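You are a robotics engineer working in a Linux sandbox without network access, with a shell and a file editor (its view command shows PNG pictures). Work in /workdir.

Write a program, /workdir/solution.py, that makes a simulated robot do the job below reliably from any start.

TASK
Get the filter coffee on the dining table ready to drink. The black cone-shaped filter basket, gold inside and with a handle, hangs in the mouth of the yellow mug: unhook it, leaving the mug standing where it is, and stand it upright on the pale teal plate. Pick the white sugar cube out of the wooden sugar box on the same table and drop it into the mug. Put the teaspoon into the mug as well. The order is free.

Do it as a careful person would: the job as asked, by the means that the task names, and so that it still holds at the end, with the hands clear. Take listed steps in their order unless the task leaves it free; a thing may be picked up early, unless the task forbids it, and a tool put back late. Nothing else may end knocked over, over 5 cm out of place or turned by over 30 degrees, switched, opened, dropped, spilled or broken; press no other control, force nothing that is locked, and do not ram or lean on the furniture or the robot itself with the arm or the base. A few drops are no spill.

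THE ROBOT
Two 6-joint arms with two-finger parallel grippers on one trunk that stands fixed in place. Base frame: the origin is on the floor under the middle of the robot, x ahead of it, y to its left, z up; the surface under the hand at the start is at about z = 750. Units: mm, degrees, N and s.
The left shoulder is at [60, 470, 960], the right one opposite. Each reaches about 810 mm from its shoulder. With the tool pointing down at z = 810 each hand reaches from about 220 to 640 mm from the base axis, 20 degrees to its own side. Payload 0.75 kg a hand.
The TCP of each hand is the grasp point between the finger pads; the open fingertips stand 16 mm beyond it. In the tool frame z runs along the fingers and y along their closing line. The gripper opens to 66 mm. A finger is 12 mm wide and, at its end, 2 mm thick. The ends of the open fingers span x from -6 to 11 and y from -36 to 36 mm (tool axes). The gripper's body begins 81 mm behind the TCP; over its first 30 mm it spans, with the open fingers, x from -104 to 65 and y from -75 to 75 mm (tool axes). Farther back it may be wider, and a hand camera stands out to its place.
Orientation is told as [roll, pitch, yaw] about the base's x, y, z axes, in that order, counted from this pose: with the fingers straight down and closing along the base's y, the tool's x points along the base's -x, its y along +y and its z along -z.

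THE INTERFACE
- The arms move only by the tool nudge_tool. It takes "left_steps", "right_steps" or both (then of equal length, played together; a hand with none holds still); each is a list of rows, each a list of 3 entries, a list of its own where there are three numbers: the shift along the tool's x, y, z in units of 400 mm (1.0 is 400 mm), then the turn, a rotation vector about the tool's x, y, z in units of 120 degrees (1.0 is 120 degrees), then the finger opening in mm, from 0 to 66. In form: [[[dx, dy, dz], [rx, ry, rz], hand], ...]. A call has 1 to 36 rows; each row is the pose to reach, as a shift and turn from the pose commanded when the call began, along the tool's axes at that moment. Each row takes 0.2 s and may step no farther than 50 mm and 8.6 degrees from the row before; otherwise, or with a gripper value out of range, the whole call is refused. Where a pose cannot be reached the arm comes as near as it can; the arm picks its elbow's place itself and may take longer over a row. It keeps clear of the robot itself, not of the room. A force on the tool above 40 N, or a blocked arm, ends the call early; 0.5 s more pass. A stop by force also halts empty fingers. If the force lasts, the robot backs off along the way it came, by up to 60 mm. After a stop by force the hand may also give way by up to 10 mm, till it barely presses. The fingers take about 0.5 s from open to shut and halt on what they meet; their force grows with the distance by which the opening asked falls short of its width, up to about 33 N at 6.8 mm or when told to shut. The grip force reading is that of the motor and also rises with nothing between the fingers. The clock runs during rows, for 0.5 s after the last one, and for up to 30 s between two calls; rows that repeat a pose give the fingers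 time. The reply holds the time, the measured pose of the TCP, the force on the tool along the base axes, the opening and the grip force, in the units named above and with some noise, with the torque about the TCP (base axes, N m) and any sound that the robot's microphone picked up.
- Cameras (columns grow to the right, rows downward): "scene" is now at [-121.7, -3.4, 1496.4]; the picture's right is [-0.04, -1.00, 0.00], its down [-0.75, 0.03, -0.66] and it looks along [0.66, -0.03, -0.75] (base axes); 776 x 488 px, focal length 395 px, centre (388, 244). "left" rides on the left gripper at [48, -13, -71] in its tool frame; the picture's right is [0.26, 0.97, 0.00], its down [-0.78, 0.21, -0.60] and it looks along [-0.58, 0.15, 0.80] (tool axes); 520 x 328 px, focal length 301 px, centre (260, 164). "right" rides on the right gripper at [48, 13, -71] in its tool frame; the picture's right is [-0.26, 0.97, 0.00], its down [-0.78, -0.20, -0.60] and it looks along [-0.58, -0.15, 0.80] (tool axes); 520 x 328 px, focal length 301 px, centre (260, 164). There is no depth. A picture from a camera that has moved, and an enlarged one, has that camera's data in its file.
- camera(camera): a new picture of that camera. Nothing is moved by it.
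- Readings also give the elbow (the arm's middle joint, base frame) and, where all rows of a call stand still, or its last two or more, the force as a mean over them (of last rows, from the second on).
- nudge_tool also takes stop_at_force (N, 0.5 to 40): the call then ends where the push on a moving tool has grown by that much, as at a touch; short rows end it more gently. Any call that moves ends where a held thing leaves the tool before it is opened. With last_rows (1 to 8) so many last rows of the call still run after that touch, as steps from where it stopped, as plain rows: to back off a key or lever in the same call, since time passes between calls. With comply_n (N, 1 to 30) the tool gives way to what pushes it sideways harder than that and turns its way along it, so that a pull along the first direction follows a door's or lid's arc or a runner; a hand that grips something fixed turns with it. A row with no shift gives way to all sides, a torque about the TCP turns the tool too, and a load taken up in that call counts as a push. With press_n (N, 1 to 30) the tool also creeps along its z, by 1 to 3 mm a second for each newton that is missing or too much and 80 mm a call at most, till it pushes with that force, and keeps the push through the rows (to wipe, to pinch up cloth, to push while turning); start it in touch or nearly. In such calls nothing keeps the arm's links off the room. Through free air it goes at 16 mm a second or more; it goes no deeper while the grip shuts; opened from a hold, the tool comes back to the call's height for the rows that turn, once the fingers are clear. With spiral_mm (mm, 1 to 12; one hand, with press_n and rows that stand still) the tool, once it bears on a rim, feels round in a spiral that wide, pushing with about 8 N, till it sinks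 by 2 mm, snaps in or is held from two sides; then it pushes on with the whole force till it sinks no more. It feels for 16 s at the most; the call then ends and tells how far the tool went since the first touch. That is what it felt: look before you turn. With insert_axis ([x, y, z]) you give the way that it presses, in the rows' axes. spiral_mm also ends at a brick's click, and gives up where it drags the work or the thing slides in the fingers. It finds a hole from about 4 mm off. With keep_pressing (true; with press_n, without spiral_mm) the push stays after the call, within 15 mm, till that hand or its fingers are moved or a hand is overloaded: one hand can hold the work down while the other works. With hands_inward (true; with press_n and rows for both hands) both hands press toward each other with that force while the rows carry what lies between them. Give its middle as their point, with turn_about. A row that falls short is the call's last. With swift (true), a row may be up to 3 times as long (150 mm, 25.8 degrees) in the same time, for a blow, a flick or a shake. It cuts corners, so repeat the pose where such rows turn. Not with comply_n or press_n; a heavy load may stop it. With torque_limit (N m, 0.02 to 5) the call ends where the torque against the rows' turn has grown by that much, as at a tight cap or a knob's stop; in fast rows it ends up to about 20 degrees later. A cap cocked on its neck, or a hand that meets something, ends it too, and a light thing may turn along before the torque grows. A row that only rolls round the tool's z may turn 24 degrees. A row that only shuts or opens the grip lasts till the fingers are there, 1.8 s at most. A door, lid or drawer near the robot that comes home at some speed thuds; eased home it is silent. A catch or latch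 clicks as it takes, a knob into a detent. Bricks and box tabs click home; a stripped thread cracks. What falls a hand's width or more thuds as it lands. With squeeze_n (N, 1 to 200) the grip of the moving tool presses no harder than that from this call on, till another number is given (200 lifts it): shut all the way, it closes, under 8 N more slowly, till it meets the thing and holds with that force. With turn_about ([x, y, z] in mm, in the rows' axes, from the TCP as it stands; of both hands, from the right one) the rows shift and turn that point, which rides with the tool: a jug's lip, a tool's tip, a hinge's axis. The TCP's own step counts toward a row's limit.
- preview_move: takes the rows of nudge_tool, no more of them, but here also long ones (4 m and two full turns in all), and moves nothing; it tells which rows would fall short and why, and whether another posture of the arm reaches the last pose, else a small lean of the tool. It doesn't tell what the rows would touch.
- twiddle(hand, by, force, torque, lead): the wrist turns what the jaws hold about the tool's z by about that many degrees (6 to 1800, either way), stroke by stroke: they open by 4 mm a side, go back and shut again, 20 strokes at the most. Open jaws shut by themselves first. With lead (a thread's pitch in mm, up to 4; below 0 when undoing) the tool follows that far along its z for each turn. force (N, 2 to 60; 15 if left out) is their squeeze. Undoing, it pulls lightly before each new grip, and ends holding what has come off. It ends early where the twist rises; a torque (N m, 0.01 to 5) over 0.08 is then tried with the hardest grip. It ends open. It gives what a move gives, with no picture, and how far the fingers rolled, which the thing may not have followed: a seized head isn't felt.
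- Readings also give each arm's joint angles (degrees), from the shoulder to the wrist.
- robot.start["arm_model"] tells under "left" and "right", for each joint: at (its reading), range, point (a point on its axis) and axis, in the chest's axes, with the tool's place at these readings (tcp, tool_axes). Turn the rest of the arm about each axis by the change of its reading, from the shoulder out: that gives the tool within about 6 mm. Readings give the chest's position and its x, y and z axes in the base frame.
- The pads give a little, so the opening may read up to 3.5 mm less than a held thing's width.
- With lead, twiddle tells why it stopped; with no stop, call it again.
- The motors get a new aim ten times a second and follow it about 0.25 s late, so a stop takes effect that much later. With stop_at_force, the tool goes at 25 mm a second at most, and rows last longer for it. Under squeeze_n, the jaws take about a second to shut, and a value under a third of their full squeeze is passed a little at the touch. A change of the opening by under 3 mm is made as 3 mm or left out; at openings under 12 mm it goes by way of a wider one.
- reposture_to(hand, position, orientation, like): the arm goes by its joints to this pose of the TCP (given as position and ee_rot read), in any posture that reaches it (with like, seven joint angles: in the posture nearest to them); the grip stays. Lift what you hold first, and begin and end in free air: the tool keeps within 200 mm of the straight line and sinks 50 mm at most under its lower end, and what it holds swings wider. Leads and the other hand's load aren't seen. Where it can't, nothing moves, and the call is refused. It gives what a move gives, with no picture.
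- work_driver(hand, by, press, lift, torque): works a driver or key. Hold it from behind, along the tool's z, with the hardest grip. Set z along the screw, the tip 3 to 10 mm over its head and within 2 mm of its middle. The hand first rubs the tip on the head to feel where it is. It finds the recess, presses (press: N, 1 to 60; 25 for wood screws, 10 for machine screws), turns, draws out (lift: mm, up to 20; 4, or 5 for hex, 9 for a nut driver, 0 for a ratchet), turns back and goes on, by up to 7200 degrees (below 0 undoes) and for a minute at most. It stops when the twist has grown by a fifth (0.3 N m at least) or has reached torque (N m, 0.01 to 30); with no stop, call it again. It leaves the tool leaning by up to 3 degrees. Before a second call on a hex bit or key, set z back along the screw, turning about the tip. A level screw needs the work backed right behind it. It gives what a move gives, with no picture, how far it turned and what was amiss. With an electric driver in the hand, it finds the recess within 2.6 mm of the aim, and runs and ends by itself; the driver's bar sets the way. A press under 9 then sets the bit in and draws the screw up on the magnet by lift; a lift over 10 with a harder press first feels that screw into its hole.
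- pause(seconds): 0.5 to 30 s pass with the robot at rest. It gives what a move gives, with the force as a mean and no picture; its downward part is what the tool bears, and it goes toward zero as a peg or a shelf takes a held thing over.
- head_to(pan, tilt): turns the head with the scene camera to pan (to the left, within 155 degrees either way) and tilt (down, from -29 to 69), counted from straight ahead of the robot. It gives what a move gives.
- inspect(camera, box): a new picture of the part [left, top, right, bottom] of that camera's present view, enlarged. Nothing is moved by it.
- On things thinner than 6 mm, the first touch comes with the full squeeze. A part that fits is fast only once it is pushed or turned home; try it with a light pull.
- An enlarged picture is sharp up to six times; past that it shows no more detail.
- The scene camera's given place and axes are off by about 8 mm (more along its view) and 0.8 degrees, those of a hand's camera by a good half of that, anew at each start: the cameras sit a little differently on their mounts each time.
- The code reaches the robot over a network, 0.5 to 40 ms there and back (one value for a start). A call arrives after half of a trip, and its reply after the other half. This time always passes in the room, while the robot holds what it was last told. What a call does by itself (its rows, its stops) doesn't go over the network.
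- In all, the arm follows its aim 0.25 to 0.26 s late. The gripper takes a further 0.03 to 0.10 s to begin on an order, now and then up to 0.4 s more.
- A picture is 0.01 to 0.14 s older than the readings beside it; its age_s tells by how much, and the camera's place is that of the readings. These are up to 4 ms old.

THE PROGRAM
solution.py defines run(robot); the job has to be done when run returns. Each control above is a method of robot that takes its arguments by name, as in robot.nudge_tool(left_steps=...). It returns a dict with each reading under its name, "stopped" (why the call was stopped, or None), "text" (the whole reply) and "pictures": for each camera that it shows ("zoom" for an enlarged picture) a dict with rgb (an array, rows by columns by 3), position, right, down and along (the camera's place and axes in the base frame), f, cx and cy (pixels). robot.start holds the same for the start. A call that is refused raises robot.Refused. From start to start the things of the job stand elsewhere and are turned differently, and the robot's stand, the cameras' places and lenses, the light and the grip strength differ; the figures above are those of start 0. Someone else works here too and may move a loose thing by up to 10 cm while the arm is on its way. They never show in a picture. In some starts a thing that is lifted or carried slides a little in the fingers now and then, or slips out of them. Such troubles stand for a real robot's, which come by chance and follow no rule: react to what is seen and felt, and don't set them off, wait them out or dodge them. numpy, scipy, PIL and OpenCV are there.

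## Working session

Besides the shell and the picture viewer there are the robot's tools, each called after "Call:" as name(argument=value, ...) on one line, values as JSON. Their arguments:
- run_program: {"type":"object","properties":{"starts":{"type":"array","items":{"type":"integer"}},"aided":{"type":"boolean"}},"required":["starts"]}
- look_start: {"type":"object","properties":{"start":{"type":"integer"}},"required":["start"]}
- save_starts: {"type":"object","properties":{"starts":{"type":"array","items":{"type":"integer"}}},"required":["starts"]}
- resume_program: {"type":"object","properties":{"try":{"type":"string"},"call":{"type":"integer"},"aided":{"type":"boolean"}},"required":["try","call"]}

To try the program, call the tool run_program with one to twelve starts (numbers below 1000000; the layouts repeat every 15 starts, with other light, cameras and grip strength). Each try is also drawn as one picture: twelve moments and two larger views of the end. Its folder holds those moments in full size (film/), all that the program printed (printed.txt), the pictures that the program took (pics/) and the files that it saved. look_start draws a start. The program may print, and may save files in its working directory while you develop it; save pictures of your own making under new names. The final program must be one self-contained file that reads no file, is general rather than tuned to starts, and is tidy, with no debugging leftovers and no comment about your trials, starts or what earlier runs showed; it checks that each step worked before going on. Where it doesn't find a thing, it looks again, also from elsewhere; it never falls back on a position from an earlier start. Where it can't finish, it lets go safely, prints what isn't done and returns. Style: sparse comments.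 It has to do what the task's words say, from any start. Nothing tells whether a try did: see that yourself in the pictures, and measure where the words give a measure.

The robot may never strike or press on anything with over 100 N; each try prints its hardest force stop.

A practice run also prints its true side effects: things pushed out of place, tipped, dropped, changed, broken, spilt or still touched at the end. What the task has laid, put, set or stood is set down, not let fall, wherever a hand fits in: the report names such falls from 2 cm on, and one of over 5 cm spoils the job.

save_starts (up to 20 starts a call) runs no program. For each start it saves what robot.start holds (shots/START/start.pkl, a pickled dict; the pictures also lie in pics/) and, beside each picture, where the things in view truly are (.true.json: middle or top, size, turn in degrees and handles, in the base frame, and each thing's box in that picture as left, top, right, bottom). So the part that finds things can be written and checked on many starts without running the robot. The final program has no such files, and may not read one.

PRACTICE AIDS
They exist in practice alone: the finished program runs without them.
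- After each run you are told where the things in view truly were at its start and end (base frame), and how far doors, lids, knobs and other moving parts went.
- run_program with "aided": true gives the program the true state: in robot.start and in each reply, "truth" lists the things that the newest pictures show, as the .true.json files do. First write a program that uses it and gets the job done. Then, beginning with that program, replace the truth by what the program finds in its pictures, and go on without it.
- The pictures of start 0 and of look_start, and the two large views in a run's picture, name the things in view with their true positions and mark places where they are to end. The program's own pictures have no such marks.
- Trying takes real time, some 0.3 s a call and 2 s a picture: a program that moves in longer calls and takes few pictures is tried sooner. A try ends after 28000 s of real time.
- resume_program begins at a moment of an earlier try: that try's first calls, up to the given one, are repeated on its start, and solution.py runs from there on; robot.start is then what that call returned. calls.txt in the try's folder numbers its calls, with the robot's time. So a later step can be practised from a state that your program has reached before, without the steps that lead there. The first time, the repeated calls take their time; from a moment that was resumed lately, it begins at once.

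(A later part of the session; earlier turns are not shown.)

```bash
cd /workdir; cat w/dev.py w/e1.py; cat w/vis.py; cat w/mont.py
```

```text
import pickle
np.set_printoptions(precision=1, suppress=True)
class Log:
    def __init__(s,robot,verbose=True): s._r=robot; s.start=robot.start; s.Refused=robot.Refused; s.log=[('start',{},robot.start)]; s.v=verbose; s.truth=None; s.see(robot.start)
    def see(s,r):
        if r.get('truth'):
            old=s.truth or {}; s.truth=dict(old)
            for t in r['truth']:
                o=old.get(t['name'])
                if o and (np.abs(np.array(o['centre'])-t['centre']).max()>1.5 or abs(o['tilt']-t['tilt'])>1 or abs(o['yaw']-t['yaw'])>2): print('      *',t['name'],t['centre'],'yaw',t['yaw'],'tilt',t['tilt'],t['foot_top_z']); s.truth[t['name']]=t
                elif not o: s.truth[t['name']]=t
    def __getattr__(s,n):
        f=getattr(s._r,n)
        def g(**kw):
            r=f(**kw); s.log.append((n,kw,r))
            if s.v and n=='nudge_tool':
                for side in('left','right'):
                    if side+'_steps' in kw: print('  #%d t%.1f'%(len(s.log)-1,r['time']),side[0],len(kw[side+'_steps']),r[side+'_position'],r[side+'_ee_rot'],'F',r[side+'_ft_force'],'gap',r[side+'_finger_gap'],r[side+'_gripper_force'])
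            if 'time' in r:
                t=[x for x in r['text'].split('\n') if not x.startswith(('left_','right_','chest','head','time')) and 'joints allow' not in x]
                if t or r['stopped']: print('  #%d !!'%(len(s.log)-1),r['stopped'],t)
            s.see(r); return r
        return g
    def save(s):
        for n,kw,r in s.log:
            for p in (r.get('pictures') or {}).values(): p['rgb']=cv2.imencode('.png',p['rgb'])[1]
        pickle.dump(s.log,open('log.pkl','wb'))
def zoom(robot,P,half=130):
    c=robot.start['pictures']['scene']; q=(np.array(P)-c['position'])@np.c_[c['right'],c['down'],c['along']]
    u,v=c['cx']+c['f']*q[0]/q[2],c['cy']+c['f']*q[1]/q[2]; w=half*c['f']/q[2]
    return robot.inspect(camera='scene',box=[int(u-w),int(v-w*.63),int(u+w),int(v+w*.63)])
def run(robot):
    robot=Log(robot)
    try: job(robot)
    finally: robot.save()
def job(robot):
    L,Rr=Arm(robot,'left'),Arm(robot,'right')
    parkL=(np.array([330,400,1080.]),leaning(0,0)); parkR=(np.array([330,-400,1080.]),leaning(0,0))
    L.move(parkL); Rr.move(parkR); robot.camera(camera='scene')
    T=lambda n:np.array(robot.truth[n]['centre'])
    mug=T('yellow mug')*[1,1,0]-[14,0,0]; out=bearing(mug-L.shoulder)
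    e=heading(out+180-55); n=e*np.cos(.21)-UP*np.sin(.21); d=-UP*np.cos(.21)-e*np.sin(.21); t=np.cross(UP,e); t*=np.sign(t@heading(out))
    tau=np.radians(30); z=d*np.cos(tau)+t*np.sin(tau)
    R=axes(z,n*np.sign(n@heading(out+90))); tip=mug+UP*922+e*58+d*22
    print('slack',L.slack(tip,R),L.slack(tip+UP*40,R),L.posture(tip-R@TIP,R)[:2])
    L.move((tip-z*90,R)); robot.camera(camera='left')
    L.move((tip-z*45,R)); L.settle(tip-z*45,R); robot.camera(camera='left')
    L.move((tip,R),step=12); L.settle(tip,R); robot.camera(camera='left'); zoom(robot,tip)
    L.grip(0); robot.camera(camera='left'); zoom(robot,tip)
    L.shift(UP*35,step=8); zoom(robot,tip)
    plate=T('teal plate')*[1,1,0]; Z=turn(UP*(bearing(plate-L.shoulder)-out)); R2=Z@R; tip2=plate+Z@(tip-mug)+UP*(758-842)
    L.move((tip2+UP*110,R2),step=25); zoom(robot,tip2+UP*60,170)
    L.move((tip2+UP*15,R2),step=15); L.settle(tip2+UP*15,R2); zoom(robot,tip2,170)
    for k in range(8): L.shift(-UP*3); zoom(robot,tip2,170) if k%3==1 else 0
    L.grip(40); zoom(robot,tip2,170)
    L.shift(-R2[:,2]*60); L.shift(UP*60); zoom(robot,mug+UP*800)
    # cube
    cube=T('sugar cube'); R=leaning(0,22); tip=cube*[1,1,0]+UP*760; z=R[:,2]
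    print('slack',L.slack(tip,R),L.slack(tip-z*100,R))
    L.move((tip-z*130,R),gap=40); robot.camera(camera='left')
    cube=T('sugar cube'); tip=cube*[1,1,0]+UP*760
    L.move((tip-z*70,R)); L.settle(tip-z*70,R); robot.camera(camera='left')
    L.move((tip-z*20,R),step=15); L.settle(tip-z*20,R); robot.camera(camera='left')
    L.move((tip,R),step=8); L.settle(tip,R); robot.camera(camera='left')
    L.grip(0); robot.camera(camera='left')
    L.shift(UP*70); L.shift(UP*60); robot.camera(camera='left')
    mug=T('yellow mug')*[1,1,0]-[14,0,0]
    R=leaning(out,42); tip=mug+UP*880
    L.move((tip,R)); L.settle(tip,R); robot.camera(camera='left'); zoom(robot,tip)
    L.move((tip-UP*45,R),step=12); zoom(robot,tip)
    L.grip(30); L.shift(UP*60); L.grip(66); L.shift(-heading(out)*60); robot.camera(camera='left')
    L.move(parkL)
    # spoon
    s=T('teaspoon'); yaw=robot.truth['teaspoon']['yaw']; a=heading(yaw)
    R=leaning(yaw+180,-28); tip=s*[1,1,0]-a*35+UP*752; z=R[:,2]
    print('slack',Rr.slack(tip,R),Rr.posture(tip-R@TIP,R)[:2])
    Rr.move((tip+UP*110,R),gap=40); robot.camera(camera='right')
    s=T('teaspoon'); yaw=robot.truth['teaspoon']['yaw']; a=heading(yaw); R=leaning(yaw+180,-28); tip=s*[1,1,0]-a*35+UP*752
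    Rr.move((tip+UP*50,R)); robot.camera(camera='right')
    Rr.move((tip+UP*15,R),step=12); Rr.settle(tip+UP*15,R); robot.camera(camera='right')
    for k in range(8): Rr.shift(-UP*3)
    robot.camera(camera='right'); zoom(robot,tip)
    Rr.grip(0); robot.camera(camera='right')
    Rr.shift(UP*40,step=10); robot.camera(camera='right'); zoom(robot,tip)
    Rr.shift(UP*120)
    mug=T('yellow mug')*[1,1,0]-[14,0,0]; out=bearing(mug-Rr.shoulder); R2=leaning(out,52); b=R2@R.T@a
    tip2=mug+UP*800-b*55
    print('slack',Rr.slack(tip2,R2),Rr.slack(tip2-b*105,R2),b)
    Rr.move((tip2+UP*110-heading(out)*100,R2),swing=6); zoom(robot,tip2+UP*60,200)
    Rr.move((tip2-b*105,R2)); Rr.settle(tip2-b*105,R2); zoom(robot,tip2+UP*50,170); robot.camera(camera='right')
    Rr.move((tip2,R2),step=12); zoom(robot,tip2); robot.camera(camera='right')
    Rr.grip(40); zoom(robot,tip2); Rr.shift(-R2[:,2]*70); Rr.grip(66); robot.camera(camera='right'); Rr.move(parkR); zoom(robot,tip2)
import cv2, pickle, sys
from scipy.optimize import least_squares
exec(open('/workdir/w/base.py').read())
def unit(v): return v/np.linalg.norm(v,axis=-1,keepdims=True)
class Cam:
    def __init__(s,pic):
        s.rgb=pic['rgb']; s.p=np.array(pic['position'],float)
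        s.R=Rot.from_matrix(np.c_[pic['right'],pic['down'],pic['along']]).as_matrix()
        s.f=pic['f']; s.c=np.array([pic['cx'],pic['cy']])-0.5
        s.h,s.w=s.rgb.shape[:2]
        s.img=np.log(cv2.GaussianBlur(s.rgb.astype(np.float32),(0,0),0.8)+25)
        s.free=np.ones((s.h,s.w),np.uint8)
    def proj(s,P,p=None,R=None):
        q=(P-(s.p if p is None else p))@(s.R if R is None else R)
        return s.c+s.f*q[...,:2]/np.maximum(q[...,2:],1)
def seg(a,b,n):
    t=(np.arange(n)[:,None]+.5)/n; a=np.array(a,float); b=np.array(b,float)
    return a+(b-a)*t,np.tile(unit(b-a),(n,1))
def arc(c,r,a):
    a=np.asarray(a); z=0*a
    return np.array(c)+r*np.c_[np.cos(a),np.sin(a),z],np.c_[-np.sin(a),np.cos(a),z]
def cat(L): return np.concatenate([l[0] for l in L]),np.concatenate([l[1] for l in L])
def cone_sides(c,r0,z0,r1,z1,eye,n=12):
    d=eye[:2]-c[:2]; D=np.hypot(*d); az=np.arctan2(d[1],d[0]); k=(r0+(r1-r0)*(eye[2]-z0)/(z1-z0))/D
    if abs(k)>=1: return [],az,0
    h=np.arccos(k)
    return [seg([c[0]+r0*np.cos(a),c[1]+r0*np.sin(a),z0],[c[0]+r1*np.cos(a),c[1]+r1*np.sin(a),z1],n) for a in (az-h,az+h)],az,h
G=dict(rt=57,ri=55,rb=38,mr=38,mb=37,bl=85,bw=55,wall=8,bt=805,pr=95,pz=765.5)
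def scene_model(t,eye):
    L=[]
    c=t['filter basket']+[0.5,0,0]
    L.append(arc([c[0],c[1],923],G['ri'],np.linspace(0,2*np.pi,60)))
    s,az,h=cone_sides(c,G['rb'],842,G['rt'],923,eye); L+=s
    if h: L.append(arc([c[0],c[1],842],G['rb'],az+np.linspace(-h,h,16)*.9))
    s,az,h=cone_sides(c,G['mb'],752,G['mr'],830,eye); L+=s
    c=t['teal plate']; L.append(arc([c[0],c[1],G['pz']],G['pr'],np.linspace(0,2*np.pi,60)))
    c=t['sugar cube']+[15,0,0]
    sq=[(1,1),(-1,1),(-1,-1),(1,-1)]
    for i in range(4):
        a,b=np.array(sq[i]),np.array(sq[(i+1)%4]); nrm=(a+b)/2
        A_=c[:2]+a*[G['bl'],G['bw']]; B_=c[:2]+b*[G['bl'],G['bw']]
        front=nrm@(eye[:2]-A_)>0
        if front: L.append(seg([*A_,751],[*B_,751],16))
        else: L.append(seg([*A_,G['bt']-.5],[*B_,G['bt']-.5],16))
        w=G['wall']
        if front: L.append(seg([*(A_-a*w),G['bt']],[*(B_-b*w),G['bt']],16))
    return cat(L)
def profiles(cam,P,Tn,p,R,reach):
    uv=cam.proj(P,p,R); t=unit(cam.proj(P+Tn*.5,p,R)-uv+1e-9); n=np.c_[-t[:,1],t[:,0]]
    s=np.arange(-reach-1,reach+2)
    g=(uv[:,None]+s[None,:,None]*n[:,None]).astype(np.float32)
    v=sum(cv2.remap(cam.img,g+np.float32(k*t[:,None]),None,cv2.INTER_LINEAR,borderMode=cv2.BORDER_REPLICATE) for k in(-1.5,0,1.5))/3
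    ok=cv2.remap(cam.free,g,None,cv2.INTER_NEAREST)[:,1:-1]>0
    d=(v[:,2:]-v[:,:-2])/2
    m=d.mean(-1,keepdims=True)
    st=np.sqrt(m[...,0]**2+12*((d-m)**2).mean(-1))*ok
    return uv,n,st,ok[:,reach]
def fit(cam,model,x,place,prior,reaches=(16,10,6,4,3)):
    for reach in reaches:
        p,R=place(x); P,Tn=model(p)
        uv,n,st,ok=profiles(cam,P,Tn,p,R,reach)
        s=np.arange(-reach,reach+1)
        peak=np.zeros_like(st); peak[:,1:-1]=np.where((st[:,1:-1]>=st[:,2:])&(st[:,1:-1]>st[:,:-2]),st[:,1:-1],0)
        k=(np.sqrt(peak)*np.exp(-.5*(s/reach/.8)**2)).argmax(1); i=np.arange(len(k))
        good=ok&(peak[i,k]>0.02); k=np.clip(k,1,len(s)-2)
        a,b,c=st[i,k-1],st[i,k],st[i,k+1]
        tgt=uv+(s[k]+np.clip((a-c)/(2*(a-2*b+c)-1e-9),-.5,.5))[:,None]*n
        def res(x):
            r=((cam.proj(P[good],*place(x))-tgt[good])*n[good]).sum(1)
            sc=max(.7,reach/5)
            return np.r_[np.sign(r)*np.sqrt(np.log1p((r/sc)**2)),prior(x)]
        sol=least_squares(res,x,max_nfev=20); x=sol.x
    r=((cam.proj(P,*place(x))-tgt)*n).sum(1)
    return x,(good&(abs(r)<1.2)).sum(),ok.sum(),np.sqrt(np.diag(np.linalg.inv(sol.jac.T@sol.jac)))
def coarse(cam,model,x,place,span=45):
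    best=(-1,)
    gx=cv2.Sobel(cam.img,-1,1,0,scale=.125); gy=cv2.Sobel(cam.img,-1,0,1,scale=.125)
    maps=[]
    for a in np.arange(8)*np.pi/8:
        d=gx*np.cos(a)+gy*np.sin(a); m=d.mean(-1,keepdims=True)
        e=-gx*np.sin(a)+gy*np.cos(a); me=e.mean(-1,keepdims=True)
        st=np.sqrt(m[...,0]**2+12*((d-m)**2).mean(-1))-np.sqrt(me[...,0]**2+12*((e-me)**2).mean(-1))
        maps.append(np.pad(cv2.GaussianBlur((np.clip(st,0,.1)*cam.free).astype(np.float32),(0,0),2),span*2))
    for roll in(-6,-4,-2,0,2,4,6):
      for adv in (-10,0,10):
        p,R=place(x); P,Tn=model(p); R2=R@mat([0,0,roll]); p2=p+adv*R[:,2]
        uv=cam.proj(P,p2,R2); t=cam.proj(P+Tn*.5,p2,R2)-uv
        o=np.round((np.arctan2(t[:,1],t[:,0])+np.pi/2)/(np.pi/8)).astype(int)%8
        acc=np.zeros((2*span+1,)*2)
        for (u,v),k in zip(np.round(uv).astype(int),o):
            if -span<u<cam.w+span and -span<v<cam.h+span: acc+=maps[k][v+span:v+3*span+1,u+span:u+3*span+1]
        j=np.unravel_index(acc.argmax(),acc.shape)
        if acc.max()>best[0]: best=(acc.max(),roll,adv,j[1]-span,j[0]-span)
    _,roll,adv,du,dv=best
    return p+adv*R[:,2],R@mat([0,0,roll])@mat(np.degrees([dv/cam.f,-du/cam.f,0]))
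def draw(cam,uv,k=1):
    im=cv2.resize(cam.rgb,None,fx=k,fy=k,interpolation=cv2.INTER_CUBIC)
    for u in uv:
        if np.all(abs(u)<5000): cv2.circle(im,tuple(np.round(((u+.5)*k-.5)*16).astype(int)),16,(255,0,0),-1,cv2.LINE_AA,4)
    return im
def sheet(ims,cols,name,w=None):
    if w: ims=[cv2.resize(i,(w,int(w*488/776)),interpolation=cv2.INTER_AREA) for i in ims]
    while len(ims)%cols: ims.append(ims[0]*0)
    cv2.imwrite(name,np.vstack([np.hstack(ims[i:i+cols]) for i in range(0,len(ims),cols)])[...,::-1])
MOUNT={'left':(np.array([48,-12.7,-71.]),Rot.from_matrix(np.array([[0.2555,0.9668,0],[-0.776,0.205,-0.5965],[-0.577,0.1525,0.8026]]).T).as_matrix()),
       'right':(np.array([48,12.7,-71.]),Rot.from_matrix(np.array([[-0.2555,0.9668,0],[-0.776,-0.205,-0.5965],[-0.577,-0.1525,0.8026]]).T).as_matrix())}
def shots(d):
    log=pickle.load(open(d+'/log.pkl','rb')); last=log[0][2]
    for n,kw,r in log[1:]:
        if 'left_position' in r: last=r
        if n in('camera','inspect'): yield kw['camera'],list(r['pictures'].values())[0],last,r
def fingers(gap):
    L=[]; inside=[]
    for s in(1,-1):
        A_=np.array([10,s*gap/2,16]); B_=A_-[9.5,0,0]; A2=A_+[0,s*2.45,0]; da=np.array([.21,s*.42,-1]); db=np.array([-.37,s*.1,-1])
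        H=np.array([3.76,s*(gap/2+2.04),-1.34]); dc=np.array([.193,s*.108,-1])
        L+=[seg(A_-[1,0,0],B_+[1,0,0],8),seg(A2+da*2,A2+da*24,14),seg(B_+db*2,B_+db*26,14),seg(H+db*2,H+db*14,8),seg(H+dc,H+dc*8,6)]
    return cat(L)
def mount(cam,side,gap):
    p0,Rm=MOUNT[side]; P,Tn=fingers(gap)
    lum=cv2.GaussianBlur(cam.img.mean(-1),(0,0),1.2)
    g=np.array([(a,b,c) for a in np.arange(-12,12.1,1) for b in np.arange(-12,12.1,1) for c in np.arange(-30,30.1,2)])@Rm.T
    uv=cam.proj(P[None]-g[:,None],p0,Rm); t=unit(cam.proj(P+Tn,p0,Rm)-cam.proj(P,p0,Rm)); n=np.c_[-t[:,1],t[:,0]]
    a,b=[cv2.remap(lum,(uv+k*n).astype(np.float32),None,cv2.INTER_LINEAR,borderMode=cv2.BORDER_REPLICATE) for k in(2,-2)]
    x=g[np.clip(abs(a-b),0,.25).sum(1).argmax()]
    return fit(cam,lambda p:(P,Tn),x,lambda x:(p0+x,Rm),lambda x:x/30,(5,3,3))
def mask_fingers(cam,side,gap,m):
    p0,Rm=MOUNT[side]
    for s in(1,-1):
        A_=np.array([10,s*gap/2,16]); B_=A_-[9.5,0,0]; A2=A_+[0,s*2.45,0]; da=np.array([.21,s*.42,-1]); db=np.array([-.37,s*.1,-1])
        a,a2,b,fa,fb=cam.proj(np.array([A_,A2,B_,A2+da*20,B_+db*20]),p0+m,Rm)
        poly=np.array([a,a2,a2+unit(fa-a2)*1500,b+unit(fb-b)*1500,b]).round().astype(np.int32)
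        cv2.fillPoly(cam.free,[poly],0); cv2.polylines(cam.free,[poly],True,0,7)
import sys
from PIL import Image, ImageDraw
out=sys.argv[1]; cols=int(sys.argv[2]); w=int(sys.argv[3]); fs=sys.argv[4:]
h=int(w*488/776)
im=Image.new('RGB',(w*cols,h*((len(fs)+cols-1)//cols)))
for i,f in enumerate(fs):
    a=Image.open(f).convert('RGB'); a.thumbnail((w,h)) if a.size[0]>w else None
    if a.size[0]<w and a.size[1]<h:
        k=min(w/a.size[0],h/a.size[1]); a=a.resize((int(a.size[0]*k),int(a.size[1]*k)),Image.BICUBIC)
    ImageDraw.Draw(a).text((2,2),'/'.join(f.split('/')[-3:]).replace('/pics',''),fill=(255,0,0))
    im.paste(a,((i%cols)*w,(i//cols)*h))
im.save(out)
```

```bash
cd /workdir; ls runs/005_start1/pics | grep png | tr '\n' ' '; P=runs/005_start1/pics; python w/mont.py w/m0.png 3 520 $P/005_left.png $P/012_left.png $P/015_left.png $P/019_left.png $P/016_zoom.png $P/020_zoom.png $P/022_zoom.png $P/024_zoom.png $P/028_zoom.png $P/042_zoom.png $P/046_zoom.png $P/048_left.png; cat w/t5.py
```

```text
000_left.png 000_right.png 000_scene.png 003_scene.png 005_left.png 012_left.png 015_left.png 016_zoom.png 019_left.png 020_zoom.png 022_zoom.png 024_zoom.png 028_zoom.png 031_zoom.png 035_zoom.png 040_zoom.png 042_zoom.png 046_zoom.png 048_left.png 055_left.png 058_left.png 065_left.png 067_left.png 071_left.png 078_left.png 079_zoom.png 081_zoom.png 087_left.png 091_right.png 093_right.png 099_right.png 110_right.png 111_zoom.png 113_right.png 115_right.png 116_zoom.png 120_zoom.png 126_zoom.png 127_right.png 130_zoom.png 131_right.png 133_zoom.png 136_right.png 139_zoom.png exec(open('/workdir/w/vis.py').read())
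from scipy.sparse import lil_matrix
names='mx ro ri zt rb zb mr mb bl bw il iw fl fw bt pr pz bx'.split()
g0=np.array([-14,57,55,922,43,842,38,38,85,55,77,47,85,55,803,95,765.5,0]); gs=np.array([5,1,3,3,5,3,1,3,2,2,4,4,2,2,3,.2,1.5,1])
def model(t,g,eye):
    d=dict(zip(names,g)); L=[]
    c=t['yellow mug']*[1,1,0]+[d['mx'],0,0]
    s,az,h=cone_sides(c,d['rb'],d['zb'],d['ro'],d['zt'],eye); L+=s if s else [seg([0,0,0],[0,0,1],12)]*2
    L.append(arc(c+[0,0,d['zt']],d['ri'],np.linspace(0,2*np.pi,50)))
    L.append(arc(c+[0,0,d['zb']],d['rb'],az+np.linspace(-h,h,16)*.9))
    s,az,h=cone_sides(c,d['mr'],758,d['mr'],820,eye); L+=s
    L.append(arc(c+[0,0,751],d['mb'],az+np.linspace(-h,h,12)*.9))
    L.append(arc(t['teal plate']*[1,1,0]+[0,0,d['pz']],d['pr'],np.linspace(0,2*np.pi,60)))
    c=t['sugar cube'][:2]+[15+d['bx'],0]; sq=np.array([(1,1),(-1,1),(-1,-1),(1,-1)])
    o=lambda a:[*(c+a*[d['bl'],d['bw']]),d['bt']]; i_=lambda a:[*(c+a*[d['il'],d['iw']]),d['bt']]; f=lambda a:[*(c+a*[d['fl'],d['fw']]),750]
    fr=[((sq[i]+sq[(i+1)%4])/2)@(eye[:2]-(t['sugar cube'][:2]+[15,0]+sq[i]*[85,55]))>0 for i in range(4)]
    for i in range(4):
        a,b=sq[i],sq[(i+1)%4]
        L+=[seg(f(a),f(b),14),seg(i_(a),i_(b),14)] if fr[i] else [seg(o(a),o(b),14)]
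        if fr[i]!=fr[i-1]: L.append(seg(f(a),o(a),8))
    return cat(L)
V=[]
for d in sys.argv[1:]:
    mm={}
    for side,p,last,r in shots(d):
        if side=='scene':
            t={t['name']:np.array(t['centre']) for t in r['truth']}; continue
        if last[side+'_finger_gap']<60: continue
        cam=Cam(p); tcp=np.array(last[side+'_position'])
        if side not in mm: mm[side]=mount(cam,side,66)[0]
        mask_fingers(cam,side,66,mm[side]); p0,Rm=MOUNT[side]; R=cam.R@Rm.T
        tip=np.array([5,0,16.]); tw=tcp+R@tip
        def place(x,R=R,tw=tw,o=p0+mm[side]-tip,Rm=Rm):
            Rt=mat(x[3:])@R
            return tw+x[:3]+Rt@o,Rt@Rm
        md=lambda e:model(t,g0,e)
        pc,Rc=coarse(cam,md,np.zeros(6),place)
        Rt=Rc@Rm.T; x=np.r_[pc-Rt@(p0+mm[side]-tip)-tw,rv(Rt@R.T)]
        x,n,N,sd=fit(cam,md,x,place,lambda x:np.r_[x[:3]/6,x[3:]/4],(10,8,6,4,3,3))
        V.append(dict(cam=cam,t=t,place=place,x=x,eye=place(x)[0],side=side,d=d,last=last,R=R))
g=g0.copy(); G_=len(g)
for reach in(8,6,5,4,3,3):
    for v in V:
        P,Tn=model(v['t'],g,v['eye']); uv,n,st,ok=profiles(v['cam'],P,Tn,*v['place'](v['x']),reach)
        k=np.clip(st.argmax(1),1,2*reach-1); j=np.arange(len(k)); a,b,cc=st[j,k-1],st[j,k],st[j,k+1]
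        v['m']=(uv+(k-reach+np.clip((a-cc)/(2*(a-2*b+cc)-1e-9),-.5,.5))[:,None]*n,n,ok&(b>.02))
    def rr(v,g,x):
        t,n,ok=v['m']; r=(((v['cam'].proj(model(v['t'],g,v['eye'])[0],*v['place'](x))-t)*n).sum(1))[ok]
        return np.r_[np.sign(r)*np.sqrt(np.log1p((r/(reach/4))**2)),x[:3]/8,x[3:]/5]
    for it in range(3):
        H=np.diag(1/gs**2); b=(g-g0)/gs**2; keep=[]
        for v in V:
            r=rr(v,g,v['x']); Jg=np.array([(rr(v,g+e*.01,v['x'])-r)/.01 for e in np.eye(G_)]).T; Jx=np.array([(rr(v,g,v['x']+e*.002)-r)/.002 for e in np.eye(6)]).T
            Ci=np.linalg.inv(Jx.T@Jx); B=Jg.T@Jx; H+=Jg.T@Jg-B@Ci@B.T; b+=Jg.T@r-B@Ci@Jx.T@r; keep.append((Ci,B,Jx.T@r))
        dg=-np.linalg.solve(H,b); g=g+dg
        for v,(Ci,B,c) in zip(V,keep): v['x']=v['x']-Ci@(c+B.T@dg); v['sd']=np.sqrt(np.diag(Ci))
    print({k:round(v,1) for k,v in zip(names,g.tolist())})
out=[]
for v in V:
    s=v['side']; x=v['x']; r=rr(v,g,x)[:-6]
    print(v['d'][-1],s[0],np.array(v['last'][s+'_position']).round().astype(int),'q',np.array(v['last'][s+'_joint angles'])[[0,1,3,4,5,6]].round().astype(int),'dtip',x[:3],'rot',x[3:],'tool',v['R'].T@x[3:],(abs(r)<1).sum(),len(r))
    out.append((v['d'],s,v['last'],x,v['sd'],(abs(r)<1).mean()))
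pickle.dump(out,open('w/errs.pkl','wb'))
sheet([draw(v['cam'],v['cam'].proj(model(v['t'],g,v['eye'])[0],*v['place'](v['x']))) for v in V[2:25:2]],3,'w/a.png')
```

View /workdir/start0/pics/000_scene.png

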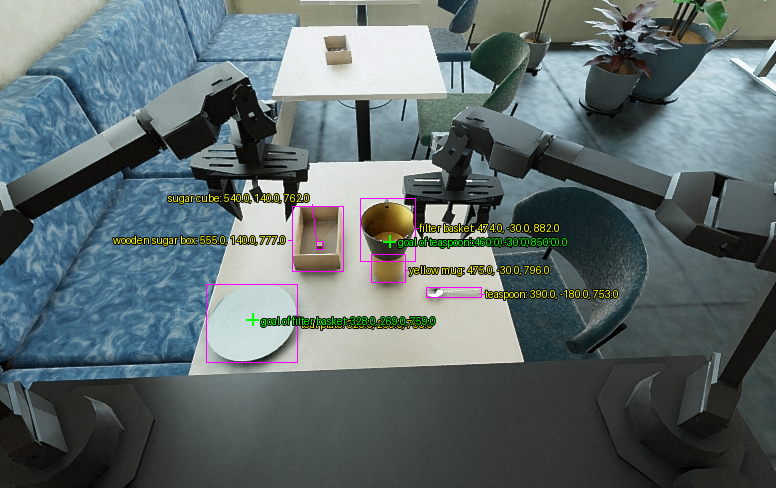

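View /workdir/w/m0.png

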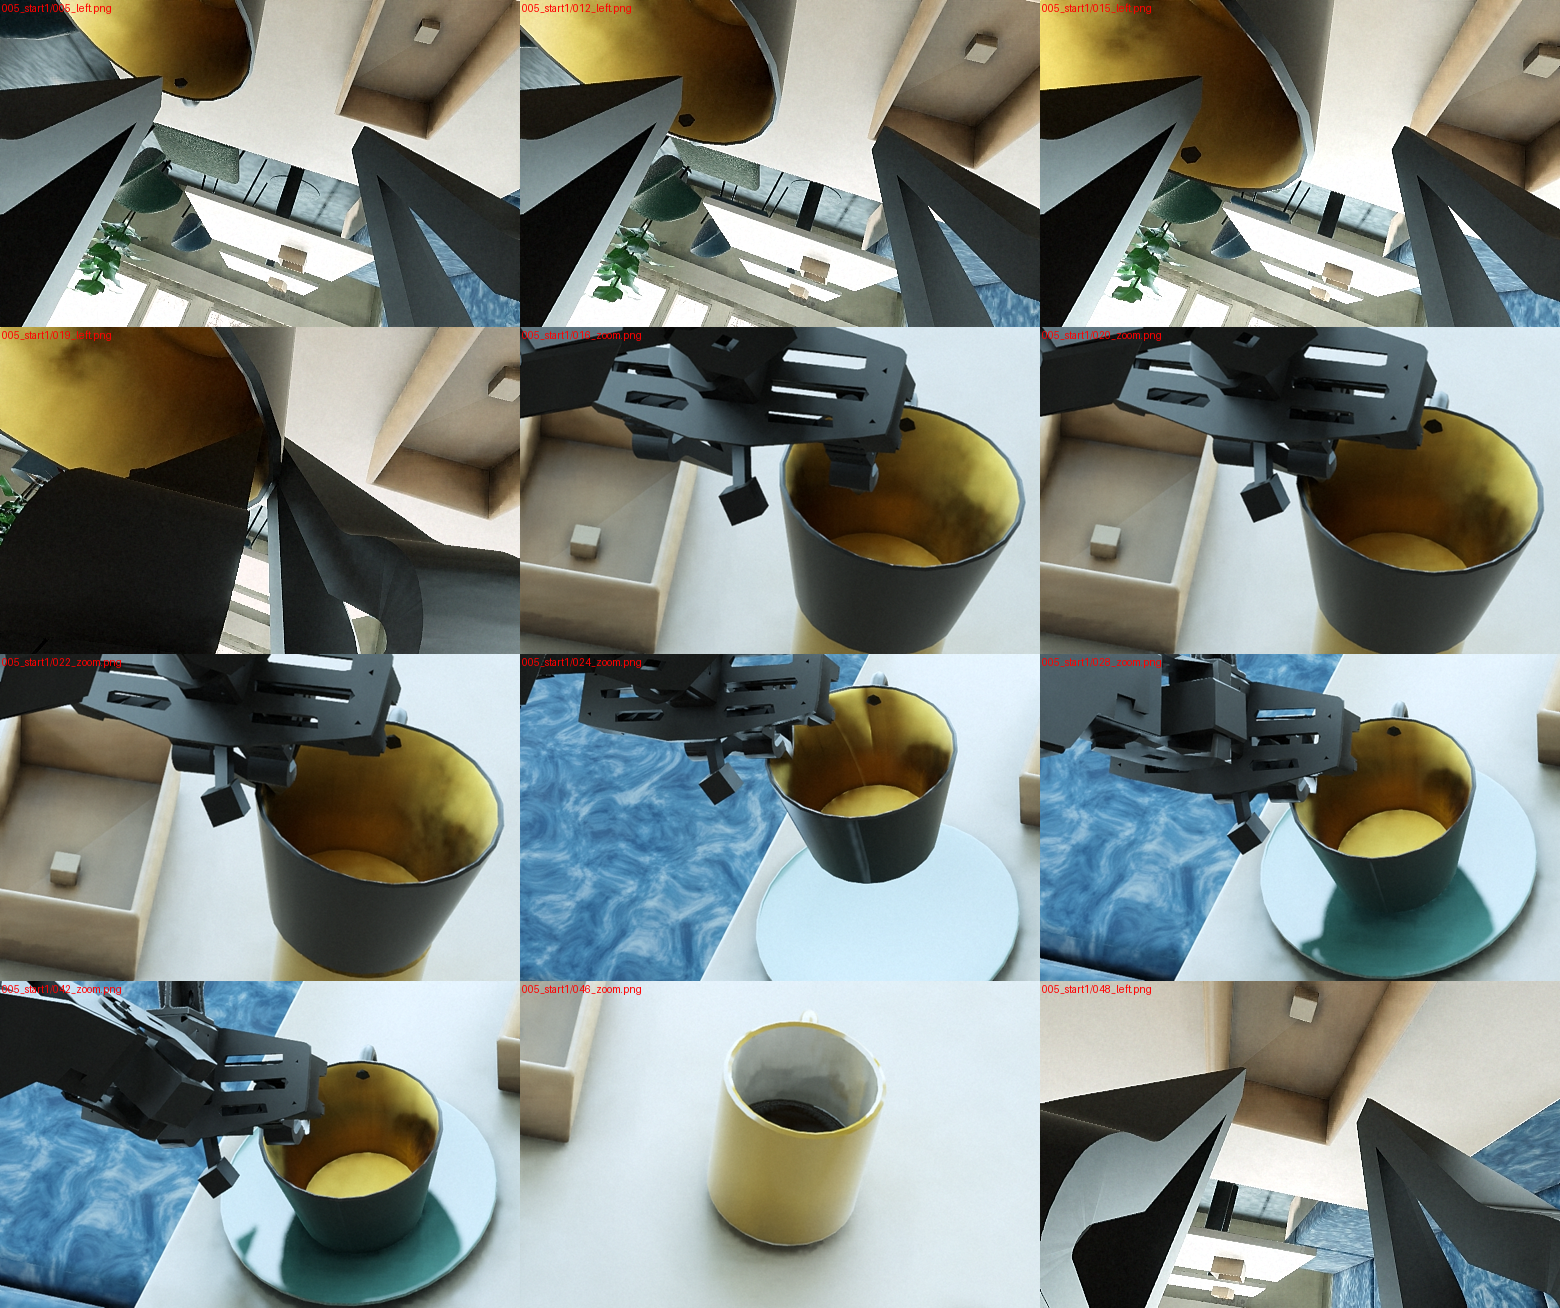

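```bash
cd /workdir; P=runs/005_start1/pics; python w/mont.py w/m1.png 3 520 $P/055_left.png $P/058_left.png $P/065_left.png $P/067_left.png $P/071_left.png $P/078_left.png $P/079_zoom.png $P/081_zoom.png $P/087_left.png $P/091_right.png $P/093_right.png $P/099_right.png;  python w/mont.py w/m2.png 3 520 $P/110_right.png $P/111_zoom.png $P/113_right.png $P/115_right.png $P/116_zoom.png $P/120_zoom.png $P/126_zoom.png $P/127_right.png $P/130_zoom.png $P/133_zoom.png $P/136_right.png $P/139_zoom.png
```

```text
(no output)
```

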